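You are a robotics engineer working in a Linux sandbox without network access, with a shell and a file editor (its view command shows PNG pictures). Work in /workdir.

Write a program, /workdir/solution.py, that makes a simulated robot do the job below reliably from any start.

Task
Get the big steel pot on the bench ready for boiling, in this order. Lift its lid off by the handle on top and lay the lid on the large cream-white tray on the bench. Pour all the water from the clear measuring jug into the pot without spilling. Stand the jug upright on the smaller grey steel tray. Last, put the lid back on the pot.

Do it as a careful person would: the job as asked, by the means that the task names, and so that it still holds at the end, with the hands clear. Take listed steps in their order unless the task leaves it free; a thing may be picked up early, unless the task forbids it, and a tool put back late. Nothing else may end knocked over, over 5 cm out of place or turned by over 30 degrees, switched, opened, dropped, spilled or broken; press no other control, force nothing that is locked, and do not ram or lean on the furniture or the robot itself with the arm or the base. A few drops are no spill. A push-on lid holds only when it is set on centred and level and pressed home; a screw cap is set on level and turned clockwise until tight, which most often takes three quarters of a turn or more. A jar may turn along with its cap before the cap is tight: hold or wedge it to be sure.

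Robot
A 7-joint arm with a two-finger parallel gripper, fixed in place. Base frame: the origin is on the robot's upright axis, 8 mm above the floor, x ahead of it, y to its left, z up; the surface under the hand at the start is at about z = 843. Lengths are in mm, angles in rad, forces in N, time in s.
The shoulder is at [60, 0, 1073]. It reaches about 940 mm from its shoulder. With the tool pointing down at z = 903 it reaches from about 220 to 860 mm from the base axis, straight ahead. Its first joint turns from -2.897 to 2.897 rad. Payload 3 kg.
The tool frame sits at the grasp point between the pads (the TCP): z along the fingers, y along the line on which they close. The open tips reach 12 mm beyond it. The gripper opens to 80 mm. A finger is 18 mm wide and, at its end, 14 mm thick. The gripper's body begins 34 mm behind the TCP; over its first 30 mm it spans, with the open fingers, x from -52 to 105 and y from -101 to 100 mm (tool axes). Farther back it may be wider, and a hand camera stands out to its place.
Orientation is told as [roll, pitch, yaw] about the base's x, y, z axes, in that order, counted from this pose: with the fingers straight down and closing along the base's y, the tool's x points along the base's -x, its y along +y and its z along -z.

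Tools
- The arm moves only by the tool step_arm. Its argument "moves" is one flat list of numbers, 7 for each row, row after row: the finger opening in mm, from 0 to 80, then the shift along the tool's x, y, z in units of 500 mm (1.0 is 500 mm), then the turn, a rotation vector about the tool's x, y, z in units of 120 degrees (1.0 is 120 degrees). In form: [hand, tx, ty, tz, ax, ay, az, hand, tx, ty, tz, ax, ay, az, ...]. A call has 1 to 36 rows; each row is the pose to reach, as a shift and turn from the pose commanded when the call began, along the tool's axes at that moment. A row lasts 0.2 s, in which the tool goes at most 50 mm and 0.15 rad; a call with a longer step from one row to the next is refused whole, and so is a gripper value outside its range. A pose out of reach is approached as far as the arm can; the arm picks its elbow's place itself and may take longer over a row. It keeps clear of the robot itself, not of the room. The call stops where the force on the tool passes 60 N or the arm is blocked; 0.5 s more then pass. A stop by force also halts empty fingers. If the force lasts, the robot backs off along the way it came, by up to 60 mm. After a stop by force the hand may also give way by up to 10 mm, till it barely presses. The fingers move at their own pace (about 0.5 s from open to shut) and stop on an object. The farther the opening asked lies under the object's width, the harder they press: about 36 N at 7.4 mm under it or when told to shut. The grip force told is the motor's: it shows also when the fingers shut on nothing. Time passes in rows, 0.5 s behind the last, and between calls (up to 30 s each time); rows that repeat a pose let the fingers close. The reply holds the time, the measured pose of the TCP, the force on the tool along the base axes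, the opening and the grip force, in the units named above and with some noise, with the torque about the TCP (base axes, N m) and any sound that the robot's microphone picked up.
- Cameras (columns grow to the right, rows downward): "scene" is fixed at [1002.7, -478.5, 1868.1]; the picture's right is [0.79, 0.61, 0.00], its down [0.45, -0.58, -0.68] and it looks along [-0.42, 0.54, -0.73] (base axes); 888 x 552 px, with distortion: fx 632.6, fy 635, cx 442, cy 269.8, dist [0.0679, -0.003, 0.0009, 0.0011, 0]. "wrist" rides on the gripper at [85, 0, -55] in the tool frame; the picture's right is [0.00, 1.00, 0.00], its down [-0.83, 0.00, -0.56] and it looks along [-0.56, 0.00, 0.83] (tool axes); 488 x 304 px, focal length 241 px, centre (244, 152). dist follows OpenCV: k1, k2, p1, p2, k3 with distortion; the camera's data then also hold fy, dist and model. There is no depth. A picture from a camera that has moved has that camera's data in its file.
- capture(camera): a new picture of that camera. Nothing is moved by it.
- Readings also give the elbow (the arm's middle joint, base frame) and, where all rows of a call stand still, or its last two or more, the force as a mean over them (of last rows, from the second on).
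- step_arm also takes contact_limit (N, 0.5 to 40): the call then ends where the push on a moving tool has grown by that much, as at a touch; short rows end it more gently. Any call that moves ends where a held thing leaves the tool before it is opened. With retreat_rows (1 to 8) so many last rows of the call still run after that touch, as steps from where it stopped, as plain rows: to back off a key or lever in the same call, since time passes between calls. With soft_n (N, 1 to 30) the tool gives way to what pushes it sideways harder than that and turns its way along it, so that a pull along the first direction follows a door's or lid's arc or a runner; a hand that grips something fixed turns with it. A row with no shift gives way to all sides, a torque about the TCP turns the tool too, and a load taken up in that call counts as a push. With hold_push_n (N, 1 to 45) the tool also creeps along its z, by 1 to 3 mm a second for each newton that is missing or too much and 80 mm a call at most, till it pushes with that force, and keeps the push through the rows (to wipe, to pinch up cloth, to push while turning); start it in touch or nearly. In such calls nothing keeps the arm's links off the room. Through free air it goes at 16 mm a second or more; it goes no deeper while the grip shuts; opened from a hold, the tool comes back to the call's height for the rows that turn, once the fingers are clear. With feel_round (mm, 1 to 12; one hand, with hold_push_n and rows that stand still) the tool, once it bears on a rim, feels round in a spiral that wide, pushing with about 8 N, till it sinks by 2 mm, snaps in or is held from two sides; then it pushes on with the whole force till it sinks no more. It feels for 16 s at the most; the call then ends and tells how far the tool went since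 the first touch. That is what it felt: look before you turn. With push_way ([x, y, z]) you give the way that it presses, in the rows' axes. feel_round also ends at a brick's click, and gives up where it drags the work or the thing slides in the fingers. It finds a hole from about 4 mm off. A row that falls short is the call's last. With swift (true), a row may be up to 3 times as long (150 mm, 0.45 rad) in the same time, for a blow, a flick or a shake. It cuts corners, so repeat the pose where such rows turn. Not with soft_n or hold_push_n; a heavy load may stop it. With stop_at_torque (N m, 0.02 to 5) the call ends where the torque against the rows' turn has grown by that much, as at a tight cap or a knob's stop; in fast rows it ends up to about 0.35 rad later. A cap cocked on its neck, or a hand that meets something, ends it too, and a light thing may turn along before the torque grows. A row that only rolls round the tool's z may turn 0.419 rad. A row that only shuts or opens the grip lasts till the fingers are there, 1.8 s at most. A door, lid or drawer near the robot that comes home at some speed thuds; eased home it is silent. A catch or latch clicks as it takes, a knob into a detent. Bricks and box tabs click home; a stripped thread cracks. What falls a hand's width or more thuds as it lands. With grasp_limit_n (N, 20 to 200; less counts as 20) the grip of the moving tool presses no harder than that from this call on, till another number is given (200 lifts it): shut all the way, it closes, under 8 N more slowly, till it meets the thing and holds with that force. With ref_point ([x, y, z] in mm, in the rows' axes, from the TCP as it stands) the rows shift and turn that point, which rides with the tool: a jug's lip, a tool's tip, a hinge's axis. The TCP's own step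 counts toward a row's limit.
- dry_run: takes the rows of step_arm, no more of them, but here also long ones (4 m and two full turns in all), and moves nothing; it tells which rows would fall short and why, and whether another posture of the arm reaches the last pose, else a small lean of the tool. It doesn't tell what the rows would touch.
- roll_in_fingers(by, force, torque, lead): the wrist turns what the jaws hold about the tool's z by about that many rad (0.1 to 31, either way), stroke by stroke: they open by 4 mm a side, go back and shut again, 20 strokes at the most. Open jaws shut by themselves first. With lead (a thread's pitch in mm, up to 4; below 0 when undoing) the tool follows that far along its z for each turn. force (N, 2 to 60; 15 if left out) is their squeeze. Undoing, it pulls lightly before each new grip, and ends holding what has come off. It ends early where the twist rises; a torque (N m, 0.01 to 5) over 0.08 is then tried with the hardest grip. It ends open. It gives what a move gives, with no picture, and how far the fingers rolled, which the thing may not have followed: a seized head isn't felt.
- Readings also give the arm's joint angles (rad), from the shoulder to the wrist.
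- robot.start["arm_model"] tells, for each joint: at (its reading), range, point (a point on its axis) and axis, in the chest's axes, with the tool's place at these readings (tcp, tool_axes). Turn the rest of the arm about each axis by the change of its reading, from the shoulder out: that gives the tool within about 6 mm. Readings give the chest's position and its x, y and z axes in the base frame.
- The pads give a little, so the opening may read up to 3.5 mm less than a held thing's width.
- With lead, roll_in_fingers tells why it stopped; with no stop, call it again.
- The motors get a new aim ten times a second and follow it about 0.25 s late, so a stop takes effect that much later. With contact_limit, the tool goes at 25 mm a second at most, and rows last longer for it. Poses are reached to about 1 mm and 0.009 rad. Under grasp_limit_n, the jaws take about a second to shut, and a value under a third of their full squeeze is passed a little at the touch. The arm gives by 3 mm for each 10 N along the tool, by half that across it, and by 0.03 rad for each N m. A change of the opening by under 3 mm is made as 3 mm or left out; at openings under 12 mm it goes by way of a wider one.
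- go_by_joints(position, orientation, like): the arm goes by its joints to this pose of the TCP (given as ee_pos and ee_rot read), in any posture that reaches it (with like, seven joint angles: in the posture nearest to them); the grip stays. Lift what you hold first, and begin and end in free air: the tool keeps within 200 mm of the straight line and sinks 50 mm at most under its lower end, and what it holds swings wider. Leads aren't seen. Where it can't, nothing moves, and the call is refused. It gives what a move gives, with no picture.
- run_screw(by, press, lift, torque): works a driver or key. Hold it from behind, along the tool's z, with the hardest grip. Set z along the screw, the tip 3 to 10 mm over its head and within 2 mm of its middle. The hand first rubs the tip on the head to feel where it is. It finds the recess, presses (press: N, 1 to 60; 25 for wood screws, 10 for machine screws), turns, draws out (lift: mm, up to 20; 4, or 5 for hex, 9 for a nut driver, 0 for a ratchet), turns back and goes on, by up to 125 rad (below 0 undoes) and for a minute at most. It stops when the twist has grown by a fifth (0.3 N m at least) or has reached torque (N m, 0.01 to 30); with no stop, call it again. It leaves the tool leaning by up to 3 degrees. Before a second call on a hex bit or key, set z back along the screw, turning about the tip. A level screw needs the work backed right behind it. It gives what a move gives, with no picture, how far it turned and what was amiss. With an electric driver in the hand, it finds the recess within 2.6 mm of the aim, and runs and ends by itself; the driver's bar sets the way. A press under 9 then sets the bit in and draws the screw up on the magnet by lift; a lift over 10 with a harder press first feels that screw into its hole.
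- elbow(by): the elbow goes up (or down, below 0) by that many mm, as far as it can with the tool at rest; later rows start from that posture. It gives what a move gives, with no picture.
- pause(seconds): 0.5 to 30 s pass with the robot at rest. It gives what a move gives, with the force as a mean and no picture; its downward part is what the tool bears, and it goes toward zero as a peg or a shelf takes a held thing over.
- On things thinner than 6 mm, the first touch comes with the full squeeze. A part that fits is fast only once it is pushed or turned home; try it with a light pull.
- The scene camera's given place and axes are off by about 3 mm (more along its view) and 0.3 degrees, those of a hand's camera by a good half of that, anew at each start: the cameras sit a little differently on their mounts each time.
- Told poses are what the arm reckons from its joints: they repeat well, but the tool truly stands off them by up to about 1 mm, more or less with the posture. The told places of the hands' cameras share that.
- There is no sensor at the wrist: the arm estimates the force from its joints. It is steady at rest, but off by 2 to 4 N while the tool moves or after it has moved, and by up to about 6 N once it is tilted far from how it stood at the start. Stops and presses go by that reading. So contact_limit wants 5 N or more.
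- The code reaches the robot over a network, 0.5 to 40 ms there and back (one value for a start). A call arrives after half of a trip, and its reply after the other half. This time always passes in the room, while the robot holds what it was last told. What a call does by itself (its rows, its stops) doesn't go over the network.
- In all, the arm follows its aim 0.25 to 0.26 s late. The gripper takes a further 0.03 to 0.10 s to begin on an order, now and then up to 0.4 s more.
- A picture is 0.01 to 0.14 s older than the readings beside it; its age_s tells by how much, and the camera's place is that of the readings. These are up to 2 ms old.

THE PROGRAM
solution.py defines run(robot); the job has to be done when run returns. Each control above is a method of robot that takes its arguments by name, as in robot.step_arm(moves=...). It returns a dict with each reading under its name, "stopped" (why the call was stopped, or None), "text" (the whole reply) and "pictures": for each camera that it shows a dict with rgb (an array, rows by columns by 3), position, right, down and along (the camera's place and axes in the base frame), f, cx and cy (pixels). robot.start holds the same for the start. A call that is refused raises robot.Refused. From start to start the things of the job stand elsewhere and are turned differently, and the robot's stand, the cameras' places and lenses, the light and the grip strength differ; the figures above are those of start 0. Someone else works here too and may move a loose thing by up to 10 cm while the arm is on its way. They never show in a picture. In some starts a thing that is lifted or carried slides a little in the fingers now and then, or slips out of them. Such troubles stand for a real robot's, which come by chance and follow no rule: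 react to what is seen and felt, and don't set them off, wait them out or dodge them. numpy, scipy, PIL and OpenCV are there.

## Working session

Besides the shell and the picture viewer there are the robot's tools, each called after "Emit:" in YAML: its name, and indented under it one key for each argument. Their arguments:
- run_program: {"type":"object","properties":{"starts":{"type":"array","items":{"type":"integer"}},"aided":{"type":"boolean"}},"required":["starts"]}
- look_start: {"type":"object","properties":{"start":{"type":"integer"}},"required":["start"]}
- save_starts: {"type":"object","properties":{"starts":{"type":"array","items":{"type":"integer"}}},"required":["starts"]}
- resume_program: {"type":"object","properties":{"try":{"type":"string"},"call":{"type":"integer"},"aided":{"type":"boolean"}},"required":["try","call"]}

Start 0 reads:
time: 0.0
ee_pos: [409.4, 244.5, 1333.5]
ee_rot: [0.0, 0.0, 0.0]
contact_force: [0.0, 0.0, 0.0]
torque: [0.0, 0.0, 0.0]
finger_gap: 80.0
gripper_force: 0.0
joint angles: [0.515, -0.34, 0.072, 1.752, 0.024, 1.73, 0.586]
elbow: [33.1, -9.0, 1398.1]
chest position: [0.0, -0.0, 1073.1]
chest axes: [[1.0, 0.0004, 0.0], [-0.0004, 1.0, 0.0], [0.0, 0.0, 1.0]]
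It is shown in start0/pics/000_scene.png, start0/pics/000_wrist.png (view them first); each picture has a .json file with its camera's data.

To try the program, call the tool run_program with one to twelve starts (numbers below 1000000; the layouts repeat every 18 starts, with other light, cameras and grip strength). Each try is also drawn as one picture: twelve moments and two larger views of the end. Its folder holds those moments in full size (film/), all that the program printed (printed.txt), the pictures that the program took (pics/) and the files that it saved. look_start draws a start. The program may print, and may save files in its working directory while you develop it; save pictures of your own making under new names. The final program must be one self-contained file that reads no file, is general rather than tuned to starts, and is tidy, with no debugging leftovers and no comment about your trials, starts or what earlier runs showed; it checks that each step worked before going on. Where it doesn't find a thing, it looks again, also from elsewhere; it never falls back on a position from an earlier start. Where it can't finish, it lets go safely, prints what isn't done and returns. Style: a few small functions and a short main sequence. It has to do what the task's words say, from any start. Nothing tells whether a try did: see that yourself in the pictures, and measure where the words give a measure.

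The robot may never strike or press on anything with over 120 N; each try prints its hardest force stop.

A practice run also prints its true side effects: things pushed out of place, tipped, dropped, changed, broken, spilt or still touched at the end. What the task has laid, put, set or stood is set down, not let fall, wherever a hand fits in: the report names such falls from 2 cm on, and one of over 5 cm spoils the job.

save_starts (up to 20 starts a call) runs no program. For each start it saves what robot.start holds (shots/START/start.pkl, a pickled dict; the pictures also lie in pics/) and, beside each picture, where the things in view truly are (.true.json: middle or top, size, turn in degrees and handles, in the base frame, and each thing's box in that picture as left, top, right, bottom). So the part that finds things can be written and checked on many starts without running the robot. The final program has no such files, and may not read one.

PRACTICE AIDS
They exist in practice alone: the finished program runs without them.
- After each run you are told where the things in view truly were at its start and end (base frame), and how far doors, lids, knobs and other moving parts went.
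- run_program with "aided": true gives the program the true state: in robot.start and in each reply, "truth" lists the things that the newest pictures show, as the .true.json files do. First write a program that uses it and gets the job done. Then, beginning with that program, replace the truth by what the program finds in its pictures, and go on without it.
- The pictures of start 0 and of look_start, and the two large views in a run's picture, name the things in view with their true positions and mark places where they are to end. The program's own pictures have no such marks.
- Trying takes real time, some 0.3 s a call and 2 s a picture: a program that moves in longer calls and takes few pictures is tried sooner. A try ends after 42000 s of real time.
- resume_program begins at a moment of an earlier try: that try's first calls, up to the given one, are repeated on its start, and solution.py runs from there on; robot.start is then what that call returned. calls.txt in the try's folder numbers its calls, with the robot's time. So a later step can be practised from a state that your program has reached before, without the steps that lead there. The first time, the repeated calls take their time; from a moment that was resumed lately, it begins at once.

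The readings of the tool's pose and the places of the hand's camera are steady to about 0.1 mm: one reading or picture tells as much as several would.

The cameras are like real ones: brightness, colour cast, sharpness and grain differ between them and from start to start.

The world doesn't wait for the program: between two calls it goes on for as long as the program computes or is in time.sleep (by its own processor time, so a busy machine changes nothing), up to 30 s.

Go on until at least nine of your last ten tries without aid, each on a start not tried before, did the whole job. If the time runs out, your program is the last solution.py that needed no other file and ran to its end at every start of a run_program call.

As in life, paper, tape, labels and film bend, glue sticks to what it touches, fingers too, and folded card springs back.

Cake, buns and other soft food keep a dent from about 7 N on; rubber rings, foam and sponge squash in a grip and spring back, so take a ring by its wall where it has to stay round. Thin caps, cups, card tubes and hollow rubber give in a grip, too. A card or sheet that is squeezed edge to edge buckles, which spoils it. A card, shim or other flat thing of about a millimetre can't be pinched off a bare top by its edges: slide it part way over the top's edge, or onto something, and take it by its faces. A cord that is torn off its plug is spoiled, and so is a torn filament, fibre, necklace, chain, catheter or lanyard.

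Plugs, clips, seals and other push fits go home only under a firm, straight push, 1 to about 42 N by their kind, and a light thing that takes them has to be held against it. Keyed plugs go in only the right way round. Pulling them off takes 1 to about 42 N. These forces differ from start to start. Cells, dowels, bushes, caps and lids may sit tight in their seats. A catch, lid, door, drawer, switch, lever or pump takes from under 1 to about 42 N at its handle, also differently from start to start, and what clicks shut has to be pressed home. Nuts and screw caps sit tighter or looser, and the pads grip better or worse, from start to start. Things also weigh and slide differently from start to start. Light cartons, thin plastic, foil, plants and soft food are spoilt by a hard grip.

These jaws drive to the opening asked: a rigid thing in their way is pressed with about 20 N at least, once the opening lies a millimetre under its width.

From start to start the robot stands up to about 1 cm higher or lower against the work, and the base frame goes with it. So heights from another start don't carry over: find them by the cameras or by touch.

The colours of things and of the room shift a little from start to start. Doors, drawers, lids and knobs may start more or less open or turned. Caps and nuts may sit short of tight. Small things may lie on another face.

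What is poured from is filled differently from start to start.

```bash
cd /workdir && ls -laR . | head -50 && cat start0/pics/*.json && nproc && python3 -c "import sys, cv2, scipy, numpy; print(sys.version, cv2.__version__, scipy.__version__, numpy.__version__)"
```

```text
.:
total 16
drwxr-xr-x  4 agent agent 4096 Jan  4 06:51 .
drwxr-xr-x 22 root  root  4096 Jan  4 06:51 ..
drwxr-xr-x  2 agent agent 4096 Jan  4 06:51 pics
drwxr-xr-x  3 agent agent 4096 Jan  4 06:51 start0

./pics:
total 8
drwxr-xr-x 2 agent agent 4096 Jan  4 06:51 .
drwxr-xr-x 4 agent agent 4096 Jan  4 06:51 ..

./start0:
total 12
drwxr-xr-x 3 agent agent 4096 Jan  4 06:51 .
drwxr-xr-x 4 agent agent 4096 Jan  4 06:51 ..
drwxr-xr-x 2 agent agent 4096 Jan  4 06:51 pics

./start0/pics:
total 832
drwxr-xr-x 2 agent agent   4096 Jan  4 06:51 .
drwxr-xr-x 3 agent agent   4096 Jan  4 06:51 ..
-rw-r--r-- 1 agent agent    274 Jan  1  1970 000_scene.json
-rw-r--r-- 1 agent agent 632574 Jan  1  1970 000_scene.png
-rw-r--r-- 1 agent agent    193 Jan  1  1970 000_wrist.json
-rw-r--r-- 1 agent agent 198570 Jan  1  1970 000_wrist.png
{"position": [1002.7, -478.5, 1868.1], "right": [0.7887, 0.6147, 0.0], "down": [0.4504, -0.5779, -0.6805], "along": [-0.4183, 0.5367, -0.7327], "f": 632.6, "cx": 442.0, "cy": 269.8, "fy": 635.0, "dist": [0.0679, -0.003, 0.0009, 0.0011, 0], "model": "radial", "age_s": 0.036}{"position": [324.4, 244.8, 1387.9], "right": [-0.0003, 1.0, 0.0001], "down": [0.8272, 0.0002, 0.5619], "along": [0.5619, 0.0002, -0.8272], "f": 240.6, "cx": 244.0, "cy": 152.0, "age_s": 0.019}2
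3.13.15 (main, Aug  5 2026, 12:25:43) [GCC 15.3.0] 4.12.0 1.16.1 2.3.5
```

View /workdir/start0/pics/000_scene.png

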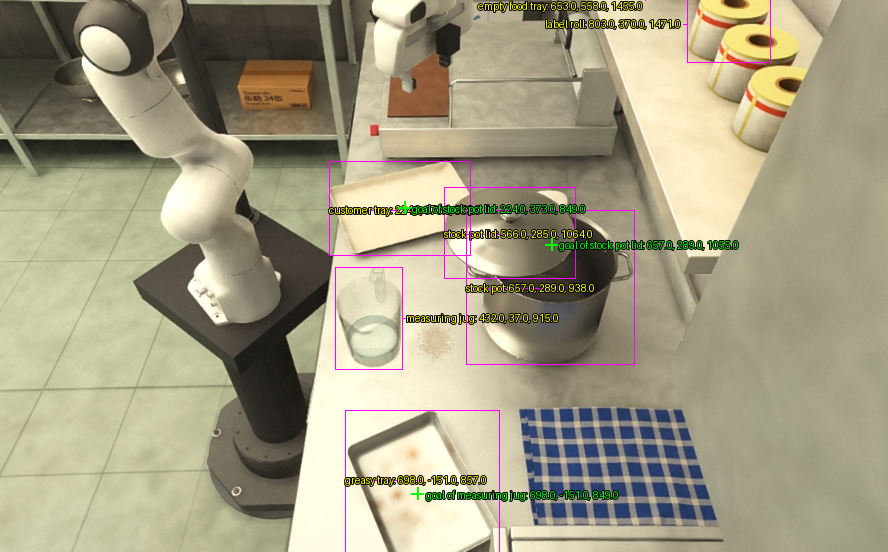

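View /workdir/start0/pics/000_wrist.png

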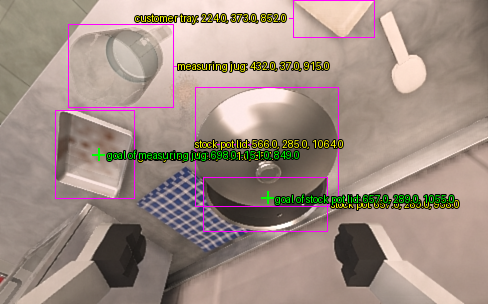

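Emit:
save_starts:
  starts: [0,1,2,3,4,5,6,7,8,9,10,11,12,13,14,15,16,17,18,19]

```text
shots/0: start.pkl, pics/000_scene.true.json, pics/000_wrist.true.json
shots/1: start.pkl, pics/000_scene.true.json, pics/000_wrist.true.json
shots/2: start.pkl, pics/000_scene.true.json, pics/000_wrist.true.json
shots/3: start.pkl, pics/000_scene.true.json, pics/000_wrist.true.json
shots/4: start.pkl, pics/000_scene.true.json, pics/000_wrist.true.json
shots/5: start.pkl, pics/000_scene.true.json, pics/000_wrist.true.json
shots/6: start.pkl, pics/000_scene.true.json, pics/000_wrist.true.json
shots/7: start.pkl, pics/000_scene.true.json, pics/000_wrist.true.json
shots/8: start.pkl, pics/000_scene.true.json, pics/000_wrist.true.json
shots/9: start.pkl, pics/000_scene.true.json, pics/000_wrist.true.json
shots/10: start.pkl, pics/000_scene.true.json, pics/000_wrist.true.json
shots/11: start.pkl, pics/000_scene.true.json, pics/000_wrist.true.json
shots/12: start.pkl, pics/000_scene.true.json, pics/000_wrist.true.json
shots/13: start.pkl, pics/000_scene.true.json, pics/000_wrist.true.json
shots/14: start.pkl, pics/000_scene.true.json, pics/000_wrist.true.json
shots/15: start.pkl, pics/000_scene.true.json, pics/000_wrist.true.json
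shots/16: start.pkl, pics/000_scene.true.json, pics/000_wrist.true.json
shots/17: start.pkl, pics/000_scene.true.json, pics/000_wrist.true.json
shots/18: start.pkl, pics/000_scene.true.json, pics/000_wrist.true.json
shots/19: start.pkl, pics/000_scene.true.json, pics/000_wrist.true.json
```

```bash
cd /workdir && ls -R shots | head -30; cat shots/0/pics/*.true.json
```

```text
shots:
0
1
10
11
12
13
14
15
16
17
18
19
2
3
4
5
6
7
8
9

shots/0:
pics
start.pkl

shots/0/pics:
000_scene.json
000_scene.png
000_scene.true.json
{"time_s": 0.0, "things": [{"name": "stock pot lid", "centre": [566.0, 285.0, 1064.0], "size": [245.0, 245.0, 60.0], "yaw": -52.0, "tilt": 0, "foot_top_z": [1034.0, 1094.0], "handles": [[566.0, 285.0, 1088.0]], "box": [444, 187, 575, 278]}, {"name": "customer tray", "centre": [224.0, 373.0, 852.0], "size": [320.0, 240.0, 20.0], "yaw": -122.0, "tilt": 0, "foot_top_z": [842.0, 862.0], "box": [329, 161, 470, 255]}, {"name": "measuring jug", "centre": [432.0, 37.0, 915.0], "size": [173.0, 120.0, 145.0], "yaw": 122.0, "tilt": 0, "foot_top_z": [842.0, 987.0], "handles": [[389.0, 105.0, 922.0]], "box": [335, 267, 402, 369]}, {"name": "stock pot", "centre": [657.0, 289.0, 938.0], "size": [308.0, 243.0, 191.0], "yaw": 37.0, "tilt": 0, "foot_top_z": [842.0, 1034.0], "handles": [[777.0, 379.0, 1004.0], [537.0, 199.0, 1004.0]], "box": [466, 210, 634, 364]}, {"name": "greasy tray", "centre": [698.0, -151.0, 857.0], "size": [240.0, 170.0, 30.0], "yaw": -26.0, "tilt": 0, "foot_top_z": [842.0, 872.0], "box": [345, 410, 499, 553]}, {"name": "empty food tray", "centre": [653.0, 558.0, 1455.0], "size": [170.0, 120.0, 26.0], "yaw": -52.0, "tilt": 0, "foot_top_z": [1442.0, 1468.0], "box": [649, -16, 724, -9]}, {"name": "label roll", "centre": [803.0, 370.0, 1471.0], "size":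 [80.0, 80.0, 58.0], "yaw": -56.0, "tilt": 0, "foot_top_z": [1442.0, 1500.0], "box": [687, -12, 770, 62]}]}{"time_s": 0.0, "things": [{"name": "stock pot lid", "centre": [566.0, 285.0, 1064.0], "size": [245.0, 245.0, 60.0], "yaw": -52.0, "tilt": 0, "foot_top_z": [1034.0, 1094.0], "handles": [[566.0, 285.0, 1088.0]], "box": [195, 87, 338, 206]}, {"name": "customer tray", "centre": [224.0, 373.0, 852.0], "size": [320.0, 240.0, 20.0], "yaw": -122.0, "tilt": 0, "foot_top_z": [842.0, 862.0], "box": [293, 0, 374, 37]}, {"name": "measuring jug", "centre": [432.0, 37.0, 915.0], "size": [173.0, 120.0, 145.0], "yaw": 122.0, "tilt": 0, "foot_top_z": [842.0, 987.0], "handles": [[389.0, 105.0, 922.0]], "box": [68, 24, 173, 107]}, {"name": "stock pot", "centre": [657.0, 289.0, 938.0], "size": [308.0, 243.0, 191.0], "yaw": 37.0, "tilt": 0, "foot_top_z": [842.0, 1034.0], "handles": [[777.0, 379.0, 1004.0], [537.0, 199.0, 1004.0]], "box": [203, 177, 327, 231]}, {"name": "greasy tray", "centre": [698.0, -151.0, 857.0], "size": [240.0, 170.0, 30.0], "yaw": -26.0, "tilt": 0, "foot_top_z": [842.0, 872.0], "box": [55, 110, 134, 198]}, {"name": "empty food tray", "centre": [653.0, 558.0, 1455.0], "size": [170.0, 120.0, 26.0], "yaw": -52.0, "tilt": 0, "foot_top_z": [1442.0, 1468.0]}, {"name": "label roll", "centre": [803.0, 370.0, 1471.0], "size": [80.0, 80.0, 58.0], "yaw": -56.0, "tilt": 0, "foot_top_z": [1442.0, 1500.0]}]}
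```

```bash
cd /workdir && cat > show.py <<'E'
import json,pickle,sys
for s in range(20):
    d=pickle.load(open(f'shots/{s}/start.pkl','rb'))
    print('==',s,d['ee_pos'],d['ee_rot'],d['pictures']['scene']['position'],d['pictures']['scene']['along'],d['pictures']['scene']['f'])
    seen={}
    for c in('scene','wrist'):
        for t in json.load(open(f'shots/{s}/pics/000_{c}.true.json'))['things']:
            seen.setdefault((t['name'],tuple(t['centre'])),t)
    for t in seen.values(): print('   ',t['name'],t['centre'],t['size'],t['yaw'],t['tilt'],t['foot_top_z'],t.get('handles',''))
d=pickle.load(open(f'shots/0/start.pkl','rb'))
for k,v in d.items():
    if k!='pictures': print(k,v)
print({k:{a:(b if a!='rgb' else b.shape) for a,b in v.items()} for k,v in d['pictures'].items()})
E
python3 show.py
python3 - <<'E'
from PIL import Image
for k in range(3):
    im=Image.new('RGB',(888*2,552*3))
    for i in range(6):
        im.paste(Image.open(f'/workdir/shots/{k*6+i}/pics/000_scene.png'),((i%2)*888,(i//2)*552))
    im.save(f'/workdir/pics/sc{k}.png')
im=Image.new('RGB',(488*4,304*5))
for i in range(20):
    im.paste(Image.open(f'/workdir/shots/{i}/pics/000_wrist.png'),((i%4)*488,(i//4)*304))
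im.save(f'/workdir/pics/wr.png')
E
```

```text
== 0 [409.4, 244.5, 1333.5] [0.0, 0.0, 0.0] [1002.7 -478.5 1868.1] [-0.4183  0.5367 -0.7327] 632.6
    stock pot lid [566.0, 285.0, 1064.0] [245.0, 245.0, 60.0] -52.0 0 [1034.0, 1094.0] [[566.0, 285.0, 1088.0]]
    customer tray [224.0, 373.0, 852.0] [320.0, 240.0, 20.0] -122.0 0 [842.0, 862.0] 
    measuring jug [432.0, 37.0, 915.0] [173.0, 120.0, 145.0] 122.0 0 [842.0, 987.0] [[389.0, 105.0, 922.0]]
    stock pot [657.0, 289.0, 938.0] [308.0, 243.0, 191.0] 37.0 0 [842.0, 1034.0] [[777.0, 379.0, 1004.0], [537.0, 199.0, 1004.0]]
    greasy tray [698.0, -151.0, 857.0] [240.0, 170.0, 30.0] -26.0 0 [842.0, 872.0] 
    empty food tray [653.0, 558.0, 1455.0] [170.0, 120.0, 26.0] -52.0 0 [1442.0, 1468.0] 
    label roll [803.0, 370.0, 1471.0] [80.0, 80.0, 58.0] -56.0 0 [1442.0, 1500.0] 
== 1 [462.2, -147.9, 1408.5] [0.0, 0.0, 0.0] [-134.2 -815.7 2244.9] [ 0.3965  0.4154 -0.8187] 681.7
    stock pot lid [643.0, -190.0, 1078.0] [245.0, 245.0, 60.0] -96.0 0 [1048.0, 1108.0] [[643.0, -190.0, 1102.0]]
    customer tray [542.0, 165.0, 867.0] [320.0, 240.0, 20.0] -6.0 0 [857.0, 877.0] 
    measuring jug [435.0, -194.0, 929.0] [173.0, 120.0, 145.0] 97.0 0 [857.0, 1002.0] [[424.0, -114.0, 937.0]]
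    stock pot [741.0, -194.0, 953.0] [308.0, 243.0, 191.0] -15.0 0 [857.0, 1048.0] [[886.0, -232.0, 1018.0], [596.0, -155.0, 1018.0]]
    greasy tray [332.0, -568.0, 872.0] [240.0, 170.0, 30.0] -126.0 0 [857.0, 887.0] 
    label roll [872.0, -296.0, 1486.0] [80.0, 80.0, 58.0] -101.0 0 [1457.0, 1515.0] 
    empty food tray [898.0, -57.0, 1470.0] [170.0, 120.0, 26.0] -96.0 0 [1457.0, 1483.0] 
== 2 [374.1, 13.5, 1399.0] [-0.002, 0.0, 0.001] [1229.7 -309.1 2286.1] [-0.4325  0.288  -0.8544] 691.9
    stock pot lid [544.0, 397.0, 1065.0] [245.0, 245.0, 60.0] -44.0 0 [1035.0, 1095.0] [[544.0, 397.0, 1089.0]]
    customer tray [161.0, 412.0, 853.0] [320.0, 240.0, 20.0] 149.0 0 [843.0, 863.0] 
    measuring jug [512.0, 51.0, 916.0] [173.0, 120.0, 145.0] 43.0 0 [843.0, 988.0] [[570.0, 106.0, 923.0]]
    stock pot [599.0, 360.0, 939.0] [308.0, 243.0, 191.0] 49.0 0 [843.0, 1035.0] [[697.0, 474.0, 1005.0], [500.0, 247.0, 1005.0]]
    greasy tray [759.0, -142.0, 858.0] [240.0, 170.0, 30.0] -121.0 0 [843.0, 873.0] 
== 3 [349.9, 214.6, 1418.1] [0.0, 0.0, 0.0] [ 406.8 -534.5 2036.7] [ 0.0478  0.5453 -0.8369] 573.1
    stock pot lid [549.0, 355.0, 1071.0] [245.0, 245.0, 60.0] -47.0 0 [1041.0, 1101.0] [[549.0, 355.0, 1095.0]]
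    customer tray [200.0, 389.0, 859.0] [320.0, 240.0, 20.0] -172.0 0 [849.0, 869.0] 
    measuring jug [627.0, -45.0, 922.0] [173.0, 120.0, 145.0] 55.0 0 [849.0, 994.0] [[673.0, 21.0, 929.0]]
    stock pot [629.0, 271.0, 945.0] [308.0, 243.0, 191.0] 43.0 0 [849.0, 1041.0] [[738.0, 374.0, 1011.0], [519.0, 168.0, 1011.0]]
    greasy tray [741.0, -229.0, 864.0] [240.0, 170.0, 30.0] 22.0 0 [849.0, 879.0] 
== 4 [404.1, 368.4, 1346.0] [0.002, 0.0, 0.0] [ 988.3 -350.  1879.9] [-0.4251  0.4752 -0.7704] 508.1
    stock pot lid [505.0, 411.0, 1081.0] [245.0, 245.0, 60.0] -39.0 0 [1051.0, 1111.0] [[505.0, 411.0, 1105.0]]
    customer tray [128.0, 422.0, 869.0] [320.0, 240.0, 20.0] 51.0 0 [859.0, 879.0] 
    measuring jug [470.0, 112.0, 932.0] [173.0, 120.0, 145.0] -122.0 0 [859.0, 1004.0] [[428.0, 44.0, 939.0]]
    stock pot [547.0, 381.0, 955.0] [308.0, 243.0, 191.0] 148.0 0 [859.0, 1051.0] [[420.0, 461.0, 1021.0], [674.0, 301.0, 1021.0]]
    greasy tray [719.0, -24.0, 874.0] [240.0, 170.0, 30.0] -80.0 0 [859.0, 889.0] 
    empty food tray [530.0, 697.0, 1472.0] [170.0, 120.0, 26.0] -39.0 0 [1459.0, 1485.0] 
    label roll [717.0, 546.0, 1488.0] [80.0, 80.0, 58.0] -43.0 0 [1459.0, 1517.0] 
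    label roll [791.0, 486.0, 1488.0] [80.0, 80.0, 58.0] -40.0 0 [1459.0, 1517.0] 
== 5 [220.0, 329.2, 1417.2] [0.001, 0.002, -0.004] [ 954.8 -471.9 1906.9] [-0.4251  0.5299 -0.7338] 506.2
    stock pot lid [570.0, 321.0, 1076.0] [245.0, 245.0, 60.0] -49.0 0 [1046.0, 1106.0] [[570.0, 321.0, 1100.0]]
    customer tray [236.0, 429.0, 865.0] [320.0, 240.0, 20.0] 41.0 0 [855.0, 875.0] 
    measuring jug [344.0, 109.0, 927.0] [173.0, 120.0, 145.0] 118.0 0 [855.0, 1000.0] [[306.0, 180.0, 935.0]]
    stock pot [558.0, 227.0, 951.0] [308.0, 243.0, 191.0] 119.0 0 [855.0, 1046.0] [[485.0, 358.0, 1016.0], [632.0, 97.0, 1016.0]]
    greasy tray [784.0, -136.0, 870.0] [240.0, 170.0, 30.0] -63.0 0 [855.0, 885.0] 
== 6 [485.1, 12.7, 1377.0] [0.0, 0.0, 0.0] [ -10.7  840.5 1894.8] [ 0.3066 -0.5704 -0.762 ] 545.7
    stock pot lid [470.0, 423.0, 1077.0] [245.0, 245.0, 60.0] -39.0 3 [1038.0, 1116.0] [[471.0, 422.0, 1101.0]]
    customer tray [99.0, 444.0, 869.0] [320.0, 240.0, 20.0] 51.0 0 [859.0, 879.0] 
    measuring jug [329.0, 168.0, 932.0] [173.0, 120.0, 145.0] 43.0 0 [859.0, 1004.0] [[389.0, 223.0, 939.0]]
    stock pot [473.0, 416.0, 955.0] [308.0, 243.0, 191.0] 130.0 0 [859.0, 1051.0] [[376.0, 531.0, 1021.0], [569.0, 301.0, 1021.0]]
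    greasy tray [652.0, -59.0, 874.0] [240.0, 170.0, 30.0] 110.0 0 [859.0, 889.0] 
== 7 [520.1, -148.4, 1350.9] [0.0, 0.0, 0.0] [ 252.9  725.9 2033.4] [ 0.1147 -0.4531 -0.884 ] 734.8
    stock pot lid [531.0, 376.0, 1067.0] [245.0, 245.0, 60.0] -50.0 0 [1037.0, 1097.0] [[531.0, 376.0, 1091.0]]
    customer tray [235.0, 422.0, 855.0] [320.0, 240.0, 20.0] 32.0 0 [845.0, 865.0] 
    measuring jug [347.0, 155.0, 918.0] [173.0, 120.0, 145.0] -171.0 0 [845.0, 990.0] [[268.0, 143.0, 925.0]]
    stock pot [630.0, 319.0, 941.0] [308.0, 243.0, 191.0] 28.0 0 [845.0, 1037.0] [[763.0, 390.0, 1007.0], [497.0, 249.0, 1007.0]]
    greasy tray [745.0, -211.0, 860.0] [240.0, 170.0, 30.0] -86.0 0 [845.0, 875.0] 
== 8 [122.9, 414.9, 1403.0] [0.0, 0.002, 0.0] [ 420.9 -655.9 1800.7] [-0.0164  0.7545 -0.6561] 558.0
    stock pot lid [493.0, 433.0, 1073.0] [245.0, 245.0, 60.0] -42.0 0 [1043.0, 1103.0] [[493.0, 433.0, 1097.0]]
    customer tray [122.0, 471.0, 862.0] [320.0, 240.0, 20.0] 48.0 0 [852.0, 872.0] 
    measuring jug [413.0, 71.0, 924.0] [173.0, 120.0, 145.0] -42.0 0 [852.0, 997.0] [[473.0, 17.0, 932.0]]
    stock pot [495.0, 351.0, 948.0] [308.0, 243.0, 191.0] -70.0 0 [852.0, 1043.0] [[547.0, 210.0, 1013.0], [443.0, 491.0, 1013.0]]
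    greasy tray [729.0, -61.0, 867.0] [240.0, 170.0, 30.0] 11.0 0 [852.0, 882.0] 
== 9 [273.6, 272.0, 1414.2] [0.0, 0.0, 0.0] [ 422.3 -631.1 2026.4] [ 0.113   0.5796 -0.807 ] 576.4
    stock pot lid [573.0, 321.0, 1077.0] [245.0, 245.0, 60.0] -51.0 0 [1047.0, 1107.0] [[573.0, 321.0, 1101.0]]
    customer tray [291.0, 367.0, 866.0] [320.0, 240.0, 20.0] 25.0 0 [856.0, 876.0] 
    measuring jug [444.0, 44.0, 928.0] [173.0, 120.0, 145.0] 56.0 0 [856.0, 1001.0] [[489.0, 111.0, 936.0]]
    stock pot [644.0, 232.0, 952.0] [308.0, 243.0, 191.0] 39.0 0 [856.0, 1047.0] [[761.0, 327.0, 1017.0], [527.0, 138.0, 1017.0]]
    greasy tray [823.0, -303.0, 871.0] [240.0, 170.0, 30.0] -36.0 0 [856.0, 886.0] 
== 10 [421.3, 143.1, 1386.8] [0.002, -0.002, 0.0] [ 839.8 -539.6 1893.5] [-0.27    0.5738 -0.7732] 474.0
    stock pot lid [567.0, 419.0, 1068.0] [245.0, 245.0, 60.0] -50.0 0 [1038.0, 1098.0] [[567.0, 419.0, 1092.0]]
    customer tray [271.0, 497.0, 856.0] [320.0, 240.0, 20.0] -125.0 0 [846.0, 866.0] 
    measuring jug [449.0, 113.0, 919.0] [173.0, 120.0, 145.0] -116.0 0 [846.0, 991.0] [[414.0, 40.0, 926.0]]
    stock pot [603.0, 376.0, 942.0] [308.0, 243.0, 191.0] 40.0 0 [846.0, 1038.0] [[718.0, 472.0, 1008.0], [488.0, 280.0, 1008.0]]
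    greasy tray [735.0, -161.0, 861.0] [240.0, 170.0, 30.0] 160.0 0 [846.0, 876.0] 
== 11 [499.9, 201.8, 1348.4] [0.0, 0.0, -0.002] [1142.5 -751.9 1962.8] [-0.4135  0.6606 -0.6265] 741.5
    stock pot lid [576.0, 415.0, 1072.0] [245.0, 245.0, 60.0] -49.0 0 [1042.0, 1102.0] [[576.0, 415.0, 1096.0]]
    customer tray [230.0, 479.0, 861.0] [320.0, 240.0, 20.0] 56.0 0 [851.0, 871.0] 
    measuring jug [412.0, 143.0, 923.0] [173.0, 120.0, 145.0] 130.0 0 [851.0, 996.0] [[361.0, 205.0, 931.0]]
    stock pot [654.0, 395.0, 947.0] [308.0, 243.0, 191.0] -153.0 0 [851.0, 1042.0] [[520.0, 327.0, 1012.0], [787.0, 463.0, 1012.0]]
    greasy tray [797.0, -53.0, 866.0] [240.0, 170.0, 30.0] -149.0 0 [851.0, 881.0] 
== 12 [270.0, 319.6, 1329.9] [0.0, 0.002, -0.004] [ 694.7 -508.5 1910.9] [-0.1714  0.6138 -0.7706] 521.8
    stock pot lid [581.0, 413.0, 1080.0] [245.0, 245.0, 60.0] -43.0 0 [1050.0, 1110.0] [[581.0, 413.0, 1104.0]]
    customer tray [233.0, 419.0, 868.0] [320.0, 240.0, 20.0] -42.0 0 [858.0, 878.0] 
    measuring jug [515.0, 82.0, 931.0] [173.0, 120.0, 145.0] 63.0 0 [858.0, 1003.0] [[551.0, 154.0, 938.0]]
    stock pot [666.0, 397.0, 954.0] [308.0, 243.0, 191.0] -37.0 0 [858.0, 1050.0] [[786.0, 306.0, 1020.0], [546.0, 487.0, 1020.0]]
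    greasy tray [758.0, -127.0, 873.0] [240.0, 170.0, 30.0] -119.0 0 [858.0, 888.0] 
== 13 [409.7, 135.8, 1318.5] [0.002, -0.003, 0.004] [-278.8  943.8 1668.6] [ 0.5716 -0.5344 -0.6227] 466.4
    stock pot lid [471.0, 531.0, 1071.0] [245.0, 245.0, 60.0] -38.0 0 [1041.0, 1101.0] [[471.0, 531.0, 1095.0]]
    customer tray [144.0, 554.0, 860.0] [320.0, 240.0, 20.0] 151.0 0 [850.0, 870.0] 
    measuring jug [449.0, 210.0, 922.0] [173.0, 120.0, 145.0] -4.0 0 [850.0, 995.0] [[529.0, 205.0, 930.0]]
    stock pot [559.0, 462.0, 946.0] [308.0, 243.0, 191.0] 52.0 0 [850.0, 1041.0] [[651.0, 580.0, 1011.0], [466.0, 344.0, 1011.0]]
    greasy tray [737.0, 61.0, 865.0] [240.0, 170.0, 30.0] 153.0 0 [850.0, 880.0] 
== 14 [257.5, 319.9, 1417.6] [0.0, 0.0, 0.0] [ 539.5 -391.4 1982.1] [-0.0353  0.5543 -0.8315] 583.9
    stock pot lid [534.0, 455.0, 1070.0] [245.0, 245.0, 60.0] -40.0 0 [1040.0, 1100.0] [[534.0, 455.0, 1094.0]]
    customer tray [243.0, 517.0, 858.0] [320.0, 240.0, 20.0] 50.0 0 [848.0, 868.0] 
    measuring jug [587.0, 73.0, 921.0] [173.0, 120.0, 145.0] 43.0 0 [848.0, 993.0] [[646.0, 127.0, 928.0]]
    stock pot [506.0, 363.0, 944.0] [308.0, 243.0, 191.0] -46.0 0 [848.0, 1040.0] [[611.0, 255.0, 1010.0], [402.0, 470.0, 1010.0]]
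    greasy tray [781.0, -42.0, 863.0] [240.0, 170.0, 30.0] -49.0 0 [848.0, 878.0] 
== 15 [315.6, 283.0, 1413.3] [0.0, 0.0, 0.0] [ 854.3 -420.1 1955.5] [-0.2736  0.4924 -0.8262] 476.0
    stock pot lid [576.0, 384.0, 1074.0] [245.0, 245.0, 60.0] -47.0 0 [1044.0, 1104.0] [[576.0, 384.0, 1098.0]]
    customer tray [277.0, 437.0, 862.0] [320.0, 240.0, 20.0] 40.0 0 [852.0, 872.0] 
    measuring jug [429.0, 110.0, 925.0] [173.0, 120.0, 145.0] -122.0 0 [852.0, 997.0] [[386.0, 42.0, 932.0]]
    stock pot [634.0, 331.0, 948.0] [308.0, 243.0, 191.0] 120.0 0 [852.0, 1044.0] [[558.0, 460.0, 1014.0], [709.0, 201.0, 1014.0]]
    greasy tray [737.0, -136.0, 867.0] [240.0, 170.0, 30.0] 109.0 0 [852.0, 882.0] 
== 16 [310.2, 372.3, 1392.7] [0.0, 0.002, -0.002] [ 886.5 -404.9 1905.6] [-0.3306  0.5084 -0.7951] 460.1
    stock pot lid [529.0, 353.0, 1062.0] [245.0, 245.0, 60.0] -45.0 0 [1032.0, 1092.0] [[529.0, 353.0, 1086.0]]
    customer tray [215.0, 427.0, 851.0] [320.0, 240.0, 20.0] 138.0 0 [841.0, 861.0] 
    measuring jug [498.0, -23.0, 913.0] [173.0, 120.0, 145.0] -117.0 0 [841.0, 986.0] [[462.0, -95.0, 920.0]]
    stock pot [622.0, 366.0, 936.0] [308.0, 243.0, 191.0] -124.0 0 [841.0, 1032.0] [[538.0, 242.0, 1002.0], [706.0, 490.0, 1002.0]]
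    greasy tray [731.0, -143.0, 856.0] [240.0, 170.0, 30.0] -142.0 0 [841.0, 871.0] 
    empty food tray [586.0, 634.0, 1454.0] [170.0, 120.0, 26.0] -45.0 0 [1441.0, 1467.0] 
== 17 [406.2, 241.4, 1357.2] [0.0, 0.0, 0.0] [1074.7 -385.8 1850.3] [-0.4524  0.483  -0.7497] 471.5
    stock pot lid [546.0, 465.0, 1068.0] [245.0, 245.0, 60.0] -45.0 0 [1038.0, 1098.0] [[546.0, 465.0, 1092.0]]
    customer tray [192.0, 513.0, 857.0] [320.0, 240.0, 20.0] -166.0 0 [847.0, 867.0] 
    measuring jug [505.0, 91.0, 919.0] [173.0, 120.0, 145.0] 135.0 0 [847.0, 992.0] [[448.0, 147.0, 927.0]]
    stock pot [584.0, 427.0, 943.0] [308.0, 243.0, 191.0] 45.0 0 [847.0, 1038.0] [[690.0, 533.0, 1008.0], [478.0, 321.0, 1008.0]]
    greasy tray [769.0, -83.0, 862.0] [240.0, 170.0, 30.0] 72.0 0 [847.0, 877.0] 
== 18 [271.3, 390.5, 1344.6] [0.0, 0.0, 0.0] [1035.5 -525.1 1799.8] [-0.4593  0.5965 -0.6582] 578.8
    stock pot lid [567.0, 285.0, 1064.0] [245.0, 245.0, 60.0] -52.0 0 [1034.0, 1094.0] [[567.0, 285.0, 1088.0]]
    customer tray [224.0, 373.0, 852.0] [320.0, 240.0, 20.0] -122.0 0 [842.0, 862.0] 
    measuring jug [432.0, 37.0, 915.0] [173.0, 120.0, 145.0] 122.0 0 [842.0, 987.0] [[389.0, 105.0, 922.0]]
    stock pot [657.0, 289.0, 938.0] [308.0, 243.0, 191.0] 37.0 0 [842.0, 1034.0] [[777.0, 379.0, 1004.0], [537.0, 199.0, 1004.0]]
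    greasy tray [698.0, -151.0, 857.0] [240.0, 170.0, 30.0] -26.0 0 [842.0, 872.0] 
    empty food tray [523.0, 723.0, 1455.0] [170.0, 120.0, 26.0] -52.0 0 [1442.0, 1468.0] 
    empty food tray [654.0, 558.0, 1455.0] [170.0, 120.0, 26.0] -52.0 0 [1442.0, 1468.0] 
== 19 [462.2, -162.4, 1325.8] [0.0, 0.0, 0.0] [-196.6 -576.1 1830.7] [ 0.6141  0.3376 -0.7133] 469.9
    stock pot lid [643.0, -190.0, 1078.0] [245.0, 245.0, 60.0] -96.0 0 [1048.0, 1108.0] [[643.0, -190.0, 1102.0]]
    customer tray [542.0, 165.0, 867.0] [320.0, 240.0, 20.0] -6.0 0 [857.0, 877.0] 
    measuring jug [435.0, -194.0, 929.0] [173.0, 120.0, 145.0] 97.0 0 [857.0, 1002.0] [[424.0, -114.0, 937.0]]
    stock pot [741.0, -194.0, 953.0] [308.0, 243.0, 191.0] -15.0 0 [857.0, 1048.0] [[886.0, -232.0, 1018.0], [596.0, -155.0, 1018.0]]
    greasy tray [332.0, -568.0, 872.0] [240.0, 170.0, 30.0] -126.0 0 [857.0, 887.0] 
stopped None
text time: 0.0
ee_pos: [409.4, 244.5, 1333.5]
ee_rot: [0.0, 0.0, 0.0]
contact_force: [0.0, 0.0, 0.0]
torque: [0.0, 0.0, 0.0]
finger_gap: 80.0
gripper_force: 0.0
joint angles: [0.515, -0.34, 0.072, 1.752, 0.024, 1.73, 0.586]
elbow: [33.1, -9.0, 1398.1]
chest position: [0.0, -0.0, 1073.1]
chest axes: [[1.0, 0.0004, 0.0], [-0.0004, 1.0, 0.0], [0.0, 0.0, 1.0]]
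time 0.0
ee_pos [409.4, 244.5, 1333.5]
ee_rot [0.0, 0.0, 0.0]
contact_force [0.0, 0.0, 0.0]
torque [0.0, 0.0, 0.0]
finger_gap 80.0
gripper_force 0.0
joint angles [0.515, -0.34, 0.072, 1.752, 0.024, 1.73, 0.586]
elbow [33.1, -9.0, 1398.1]
chest position [0.0, -0.0, 1073.1]
chest axes [[1.0, 0.0004, 0.0], [-0.0004, 1.0, 0.0], [0.0, 0.0, 1.0]]
arm_model {'at': [0.51505, -0.34121, 0.07173, 1.75266, 0.02461, 1.7298, 0.58626], 'range': [[-2.86234, 2.86234], [-1.72788, 1.72788], [-2.86234, 2.86234], [0.10472, 3.03687], [-2.86234, 2.86234], [-0.57596, 3.12414], [-3.64774, 2.07694]], 'point': [[60.0, 0.0, 0.0], [60.0, 0.0, 0.0], [-32.0, -52.1, 297.8], [32.6, -8.7, 325.3], [336.5, 195.6, 467.4], [336.5, 195.6, 467.4], [409.7, 244.3, 360.3]], 'axis': [[0.0, 0.0, 1.0], [-0.4926, 0.8703, 0.0], [-0.2912, -0.1648, 0.9424], [-0.55, 0.8348, -0.024], [0.8225, 0.5464, 0.1578], [-0.5534, 0.8329, 0.0004], [-0.0006, 0.0001, -1.0]], 'slides': [False, False, False, False, False, False, False], 'tcp': [409.6, 244.3, 260.3], 'tool_axes': [[-1.0, -0.0001, 0.0006], [-0.0001, 1.0, 0.0001], [-0.0006, 0.0001, -1.0]]}
{'scene': {'position': array([1002.7, -478.5, 1868.1]), 'right': array([0.7887, 0.6147, 0.    ]), 'down': array([ 0.4504, -0.5779, -0.6805]), 'along': array([-0.4183,  0.5367, -0.7327]), 'f': 632.6, 'cx': 442.0, 'cy': 269.8, 'fy': 635.0, 'dist': array([ 0.0679, -0.003 ,  0.0009,  0.0011,  0.    ]), 'model': 'radial', 'age_s': 0.036, 'rgb': (552, 888, 3)}, 'wrist': {'position': array([ 324.4,  244.8, 1387.9]), 'right': array([-3.e-04,  1.e+00,  1.e-04]), 'down': array([8.272e-01, 2.000e-04, 5.619e-01]), 'along': array([ 5.619e-01,  2.000e-04, -8.272e-01]), 'f': 240.6, 'cx': 244.0, 'cy': 152.0, 'age_s': 0.019, 'rgb': (304, 488, 3)}}
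```

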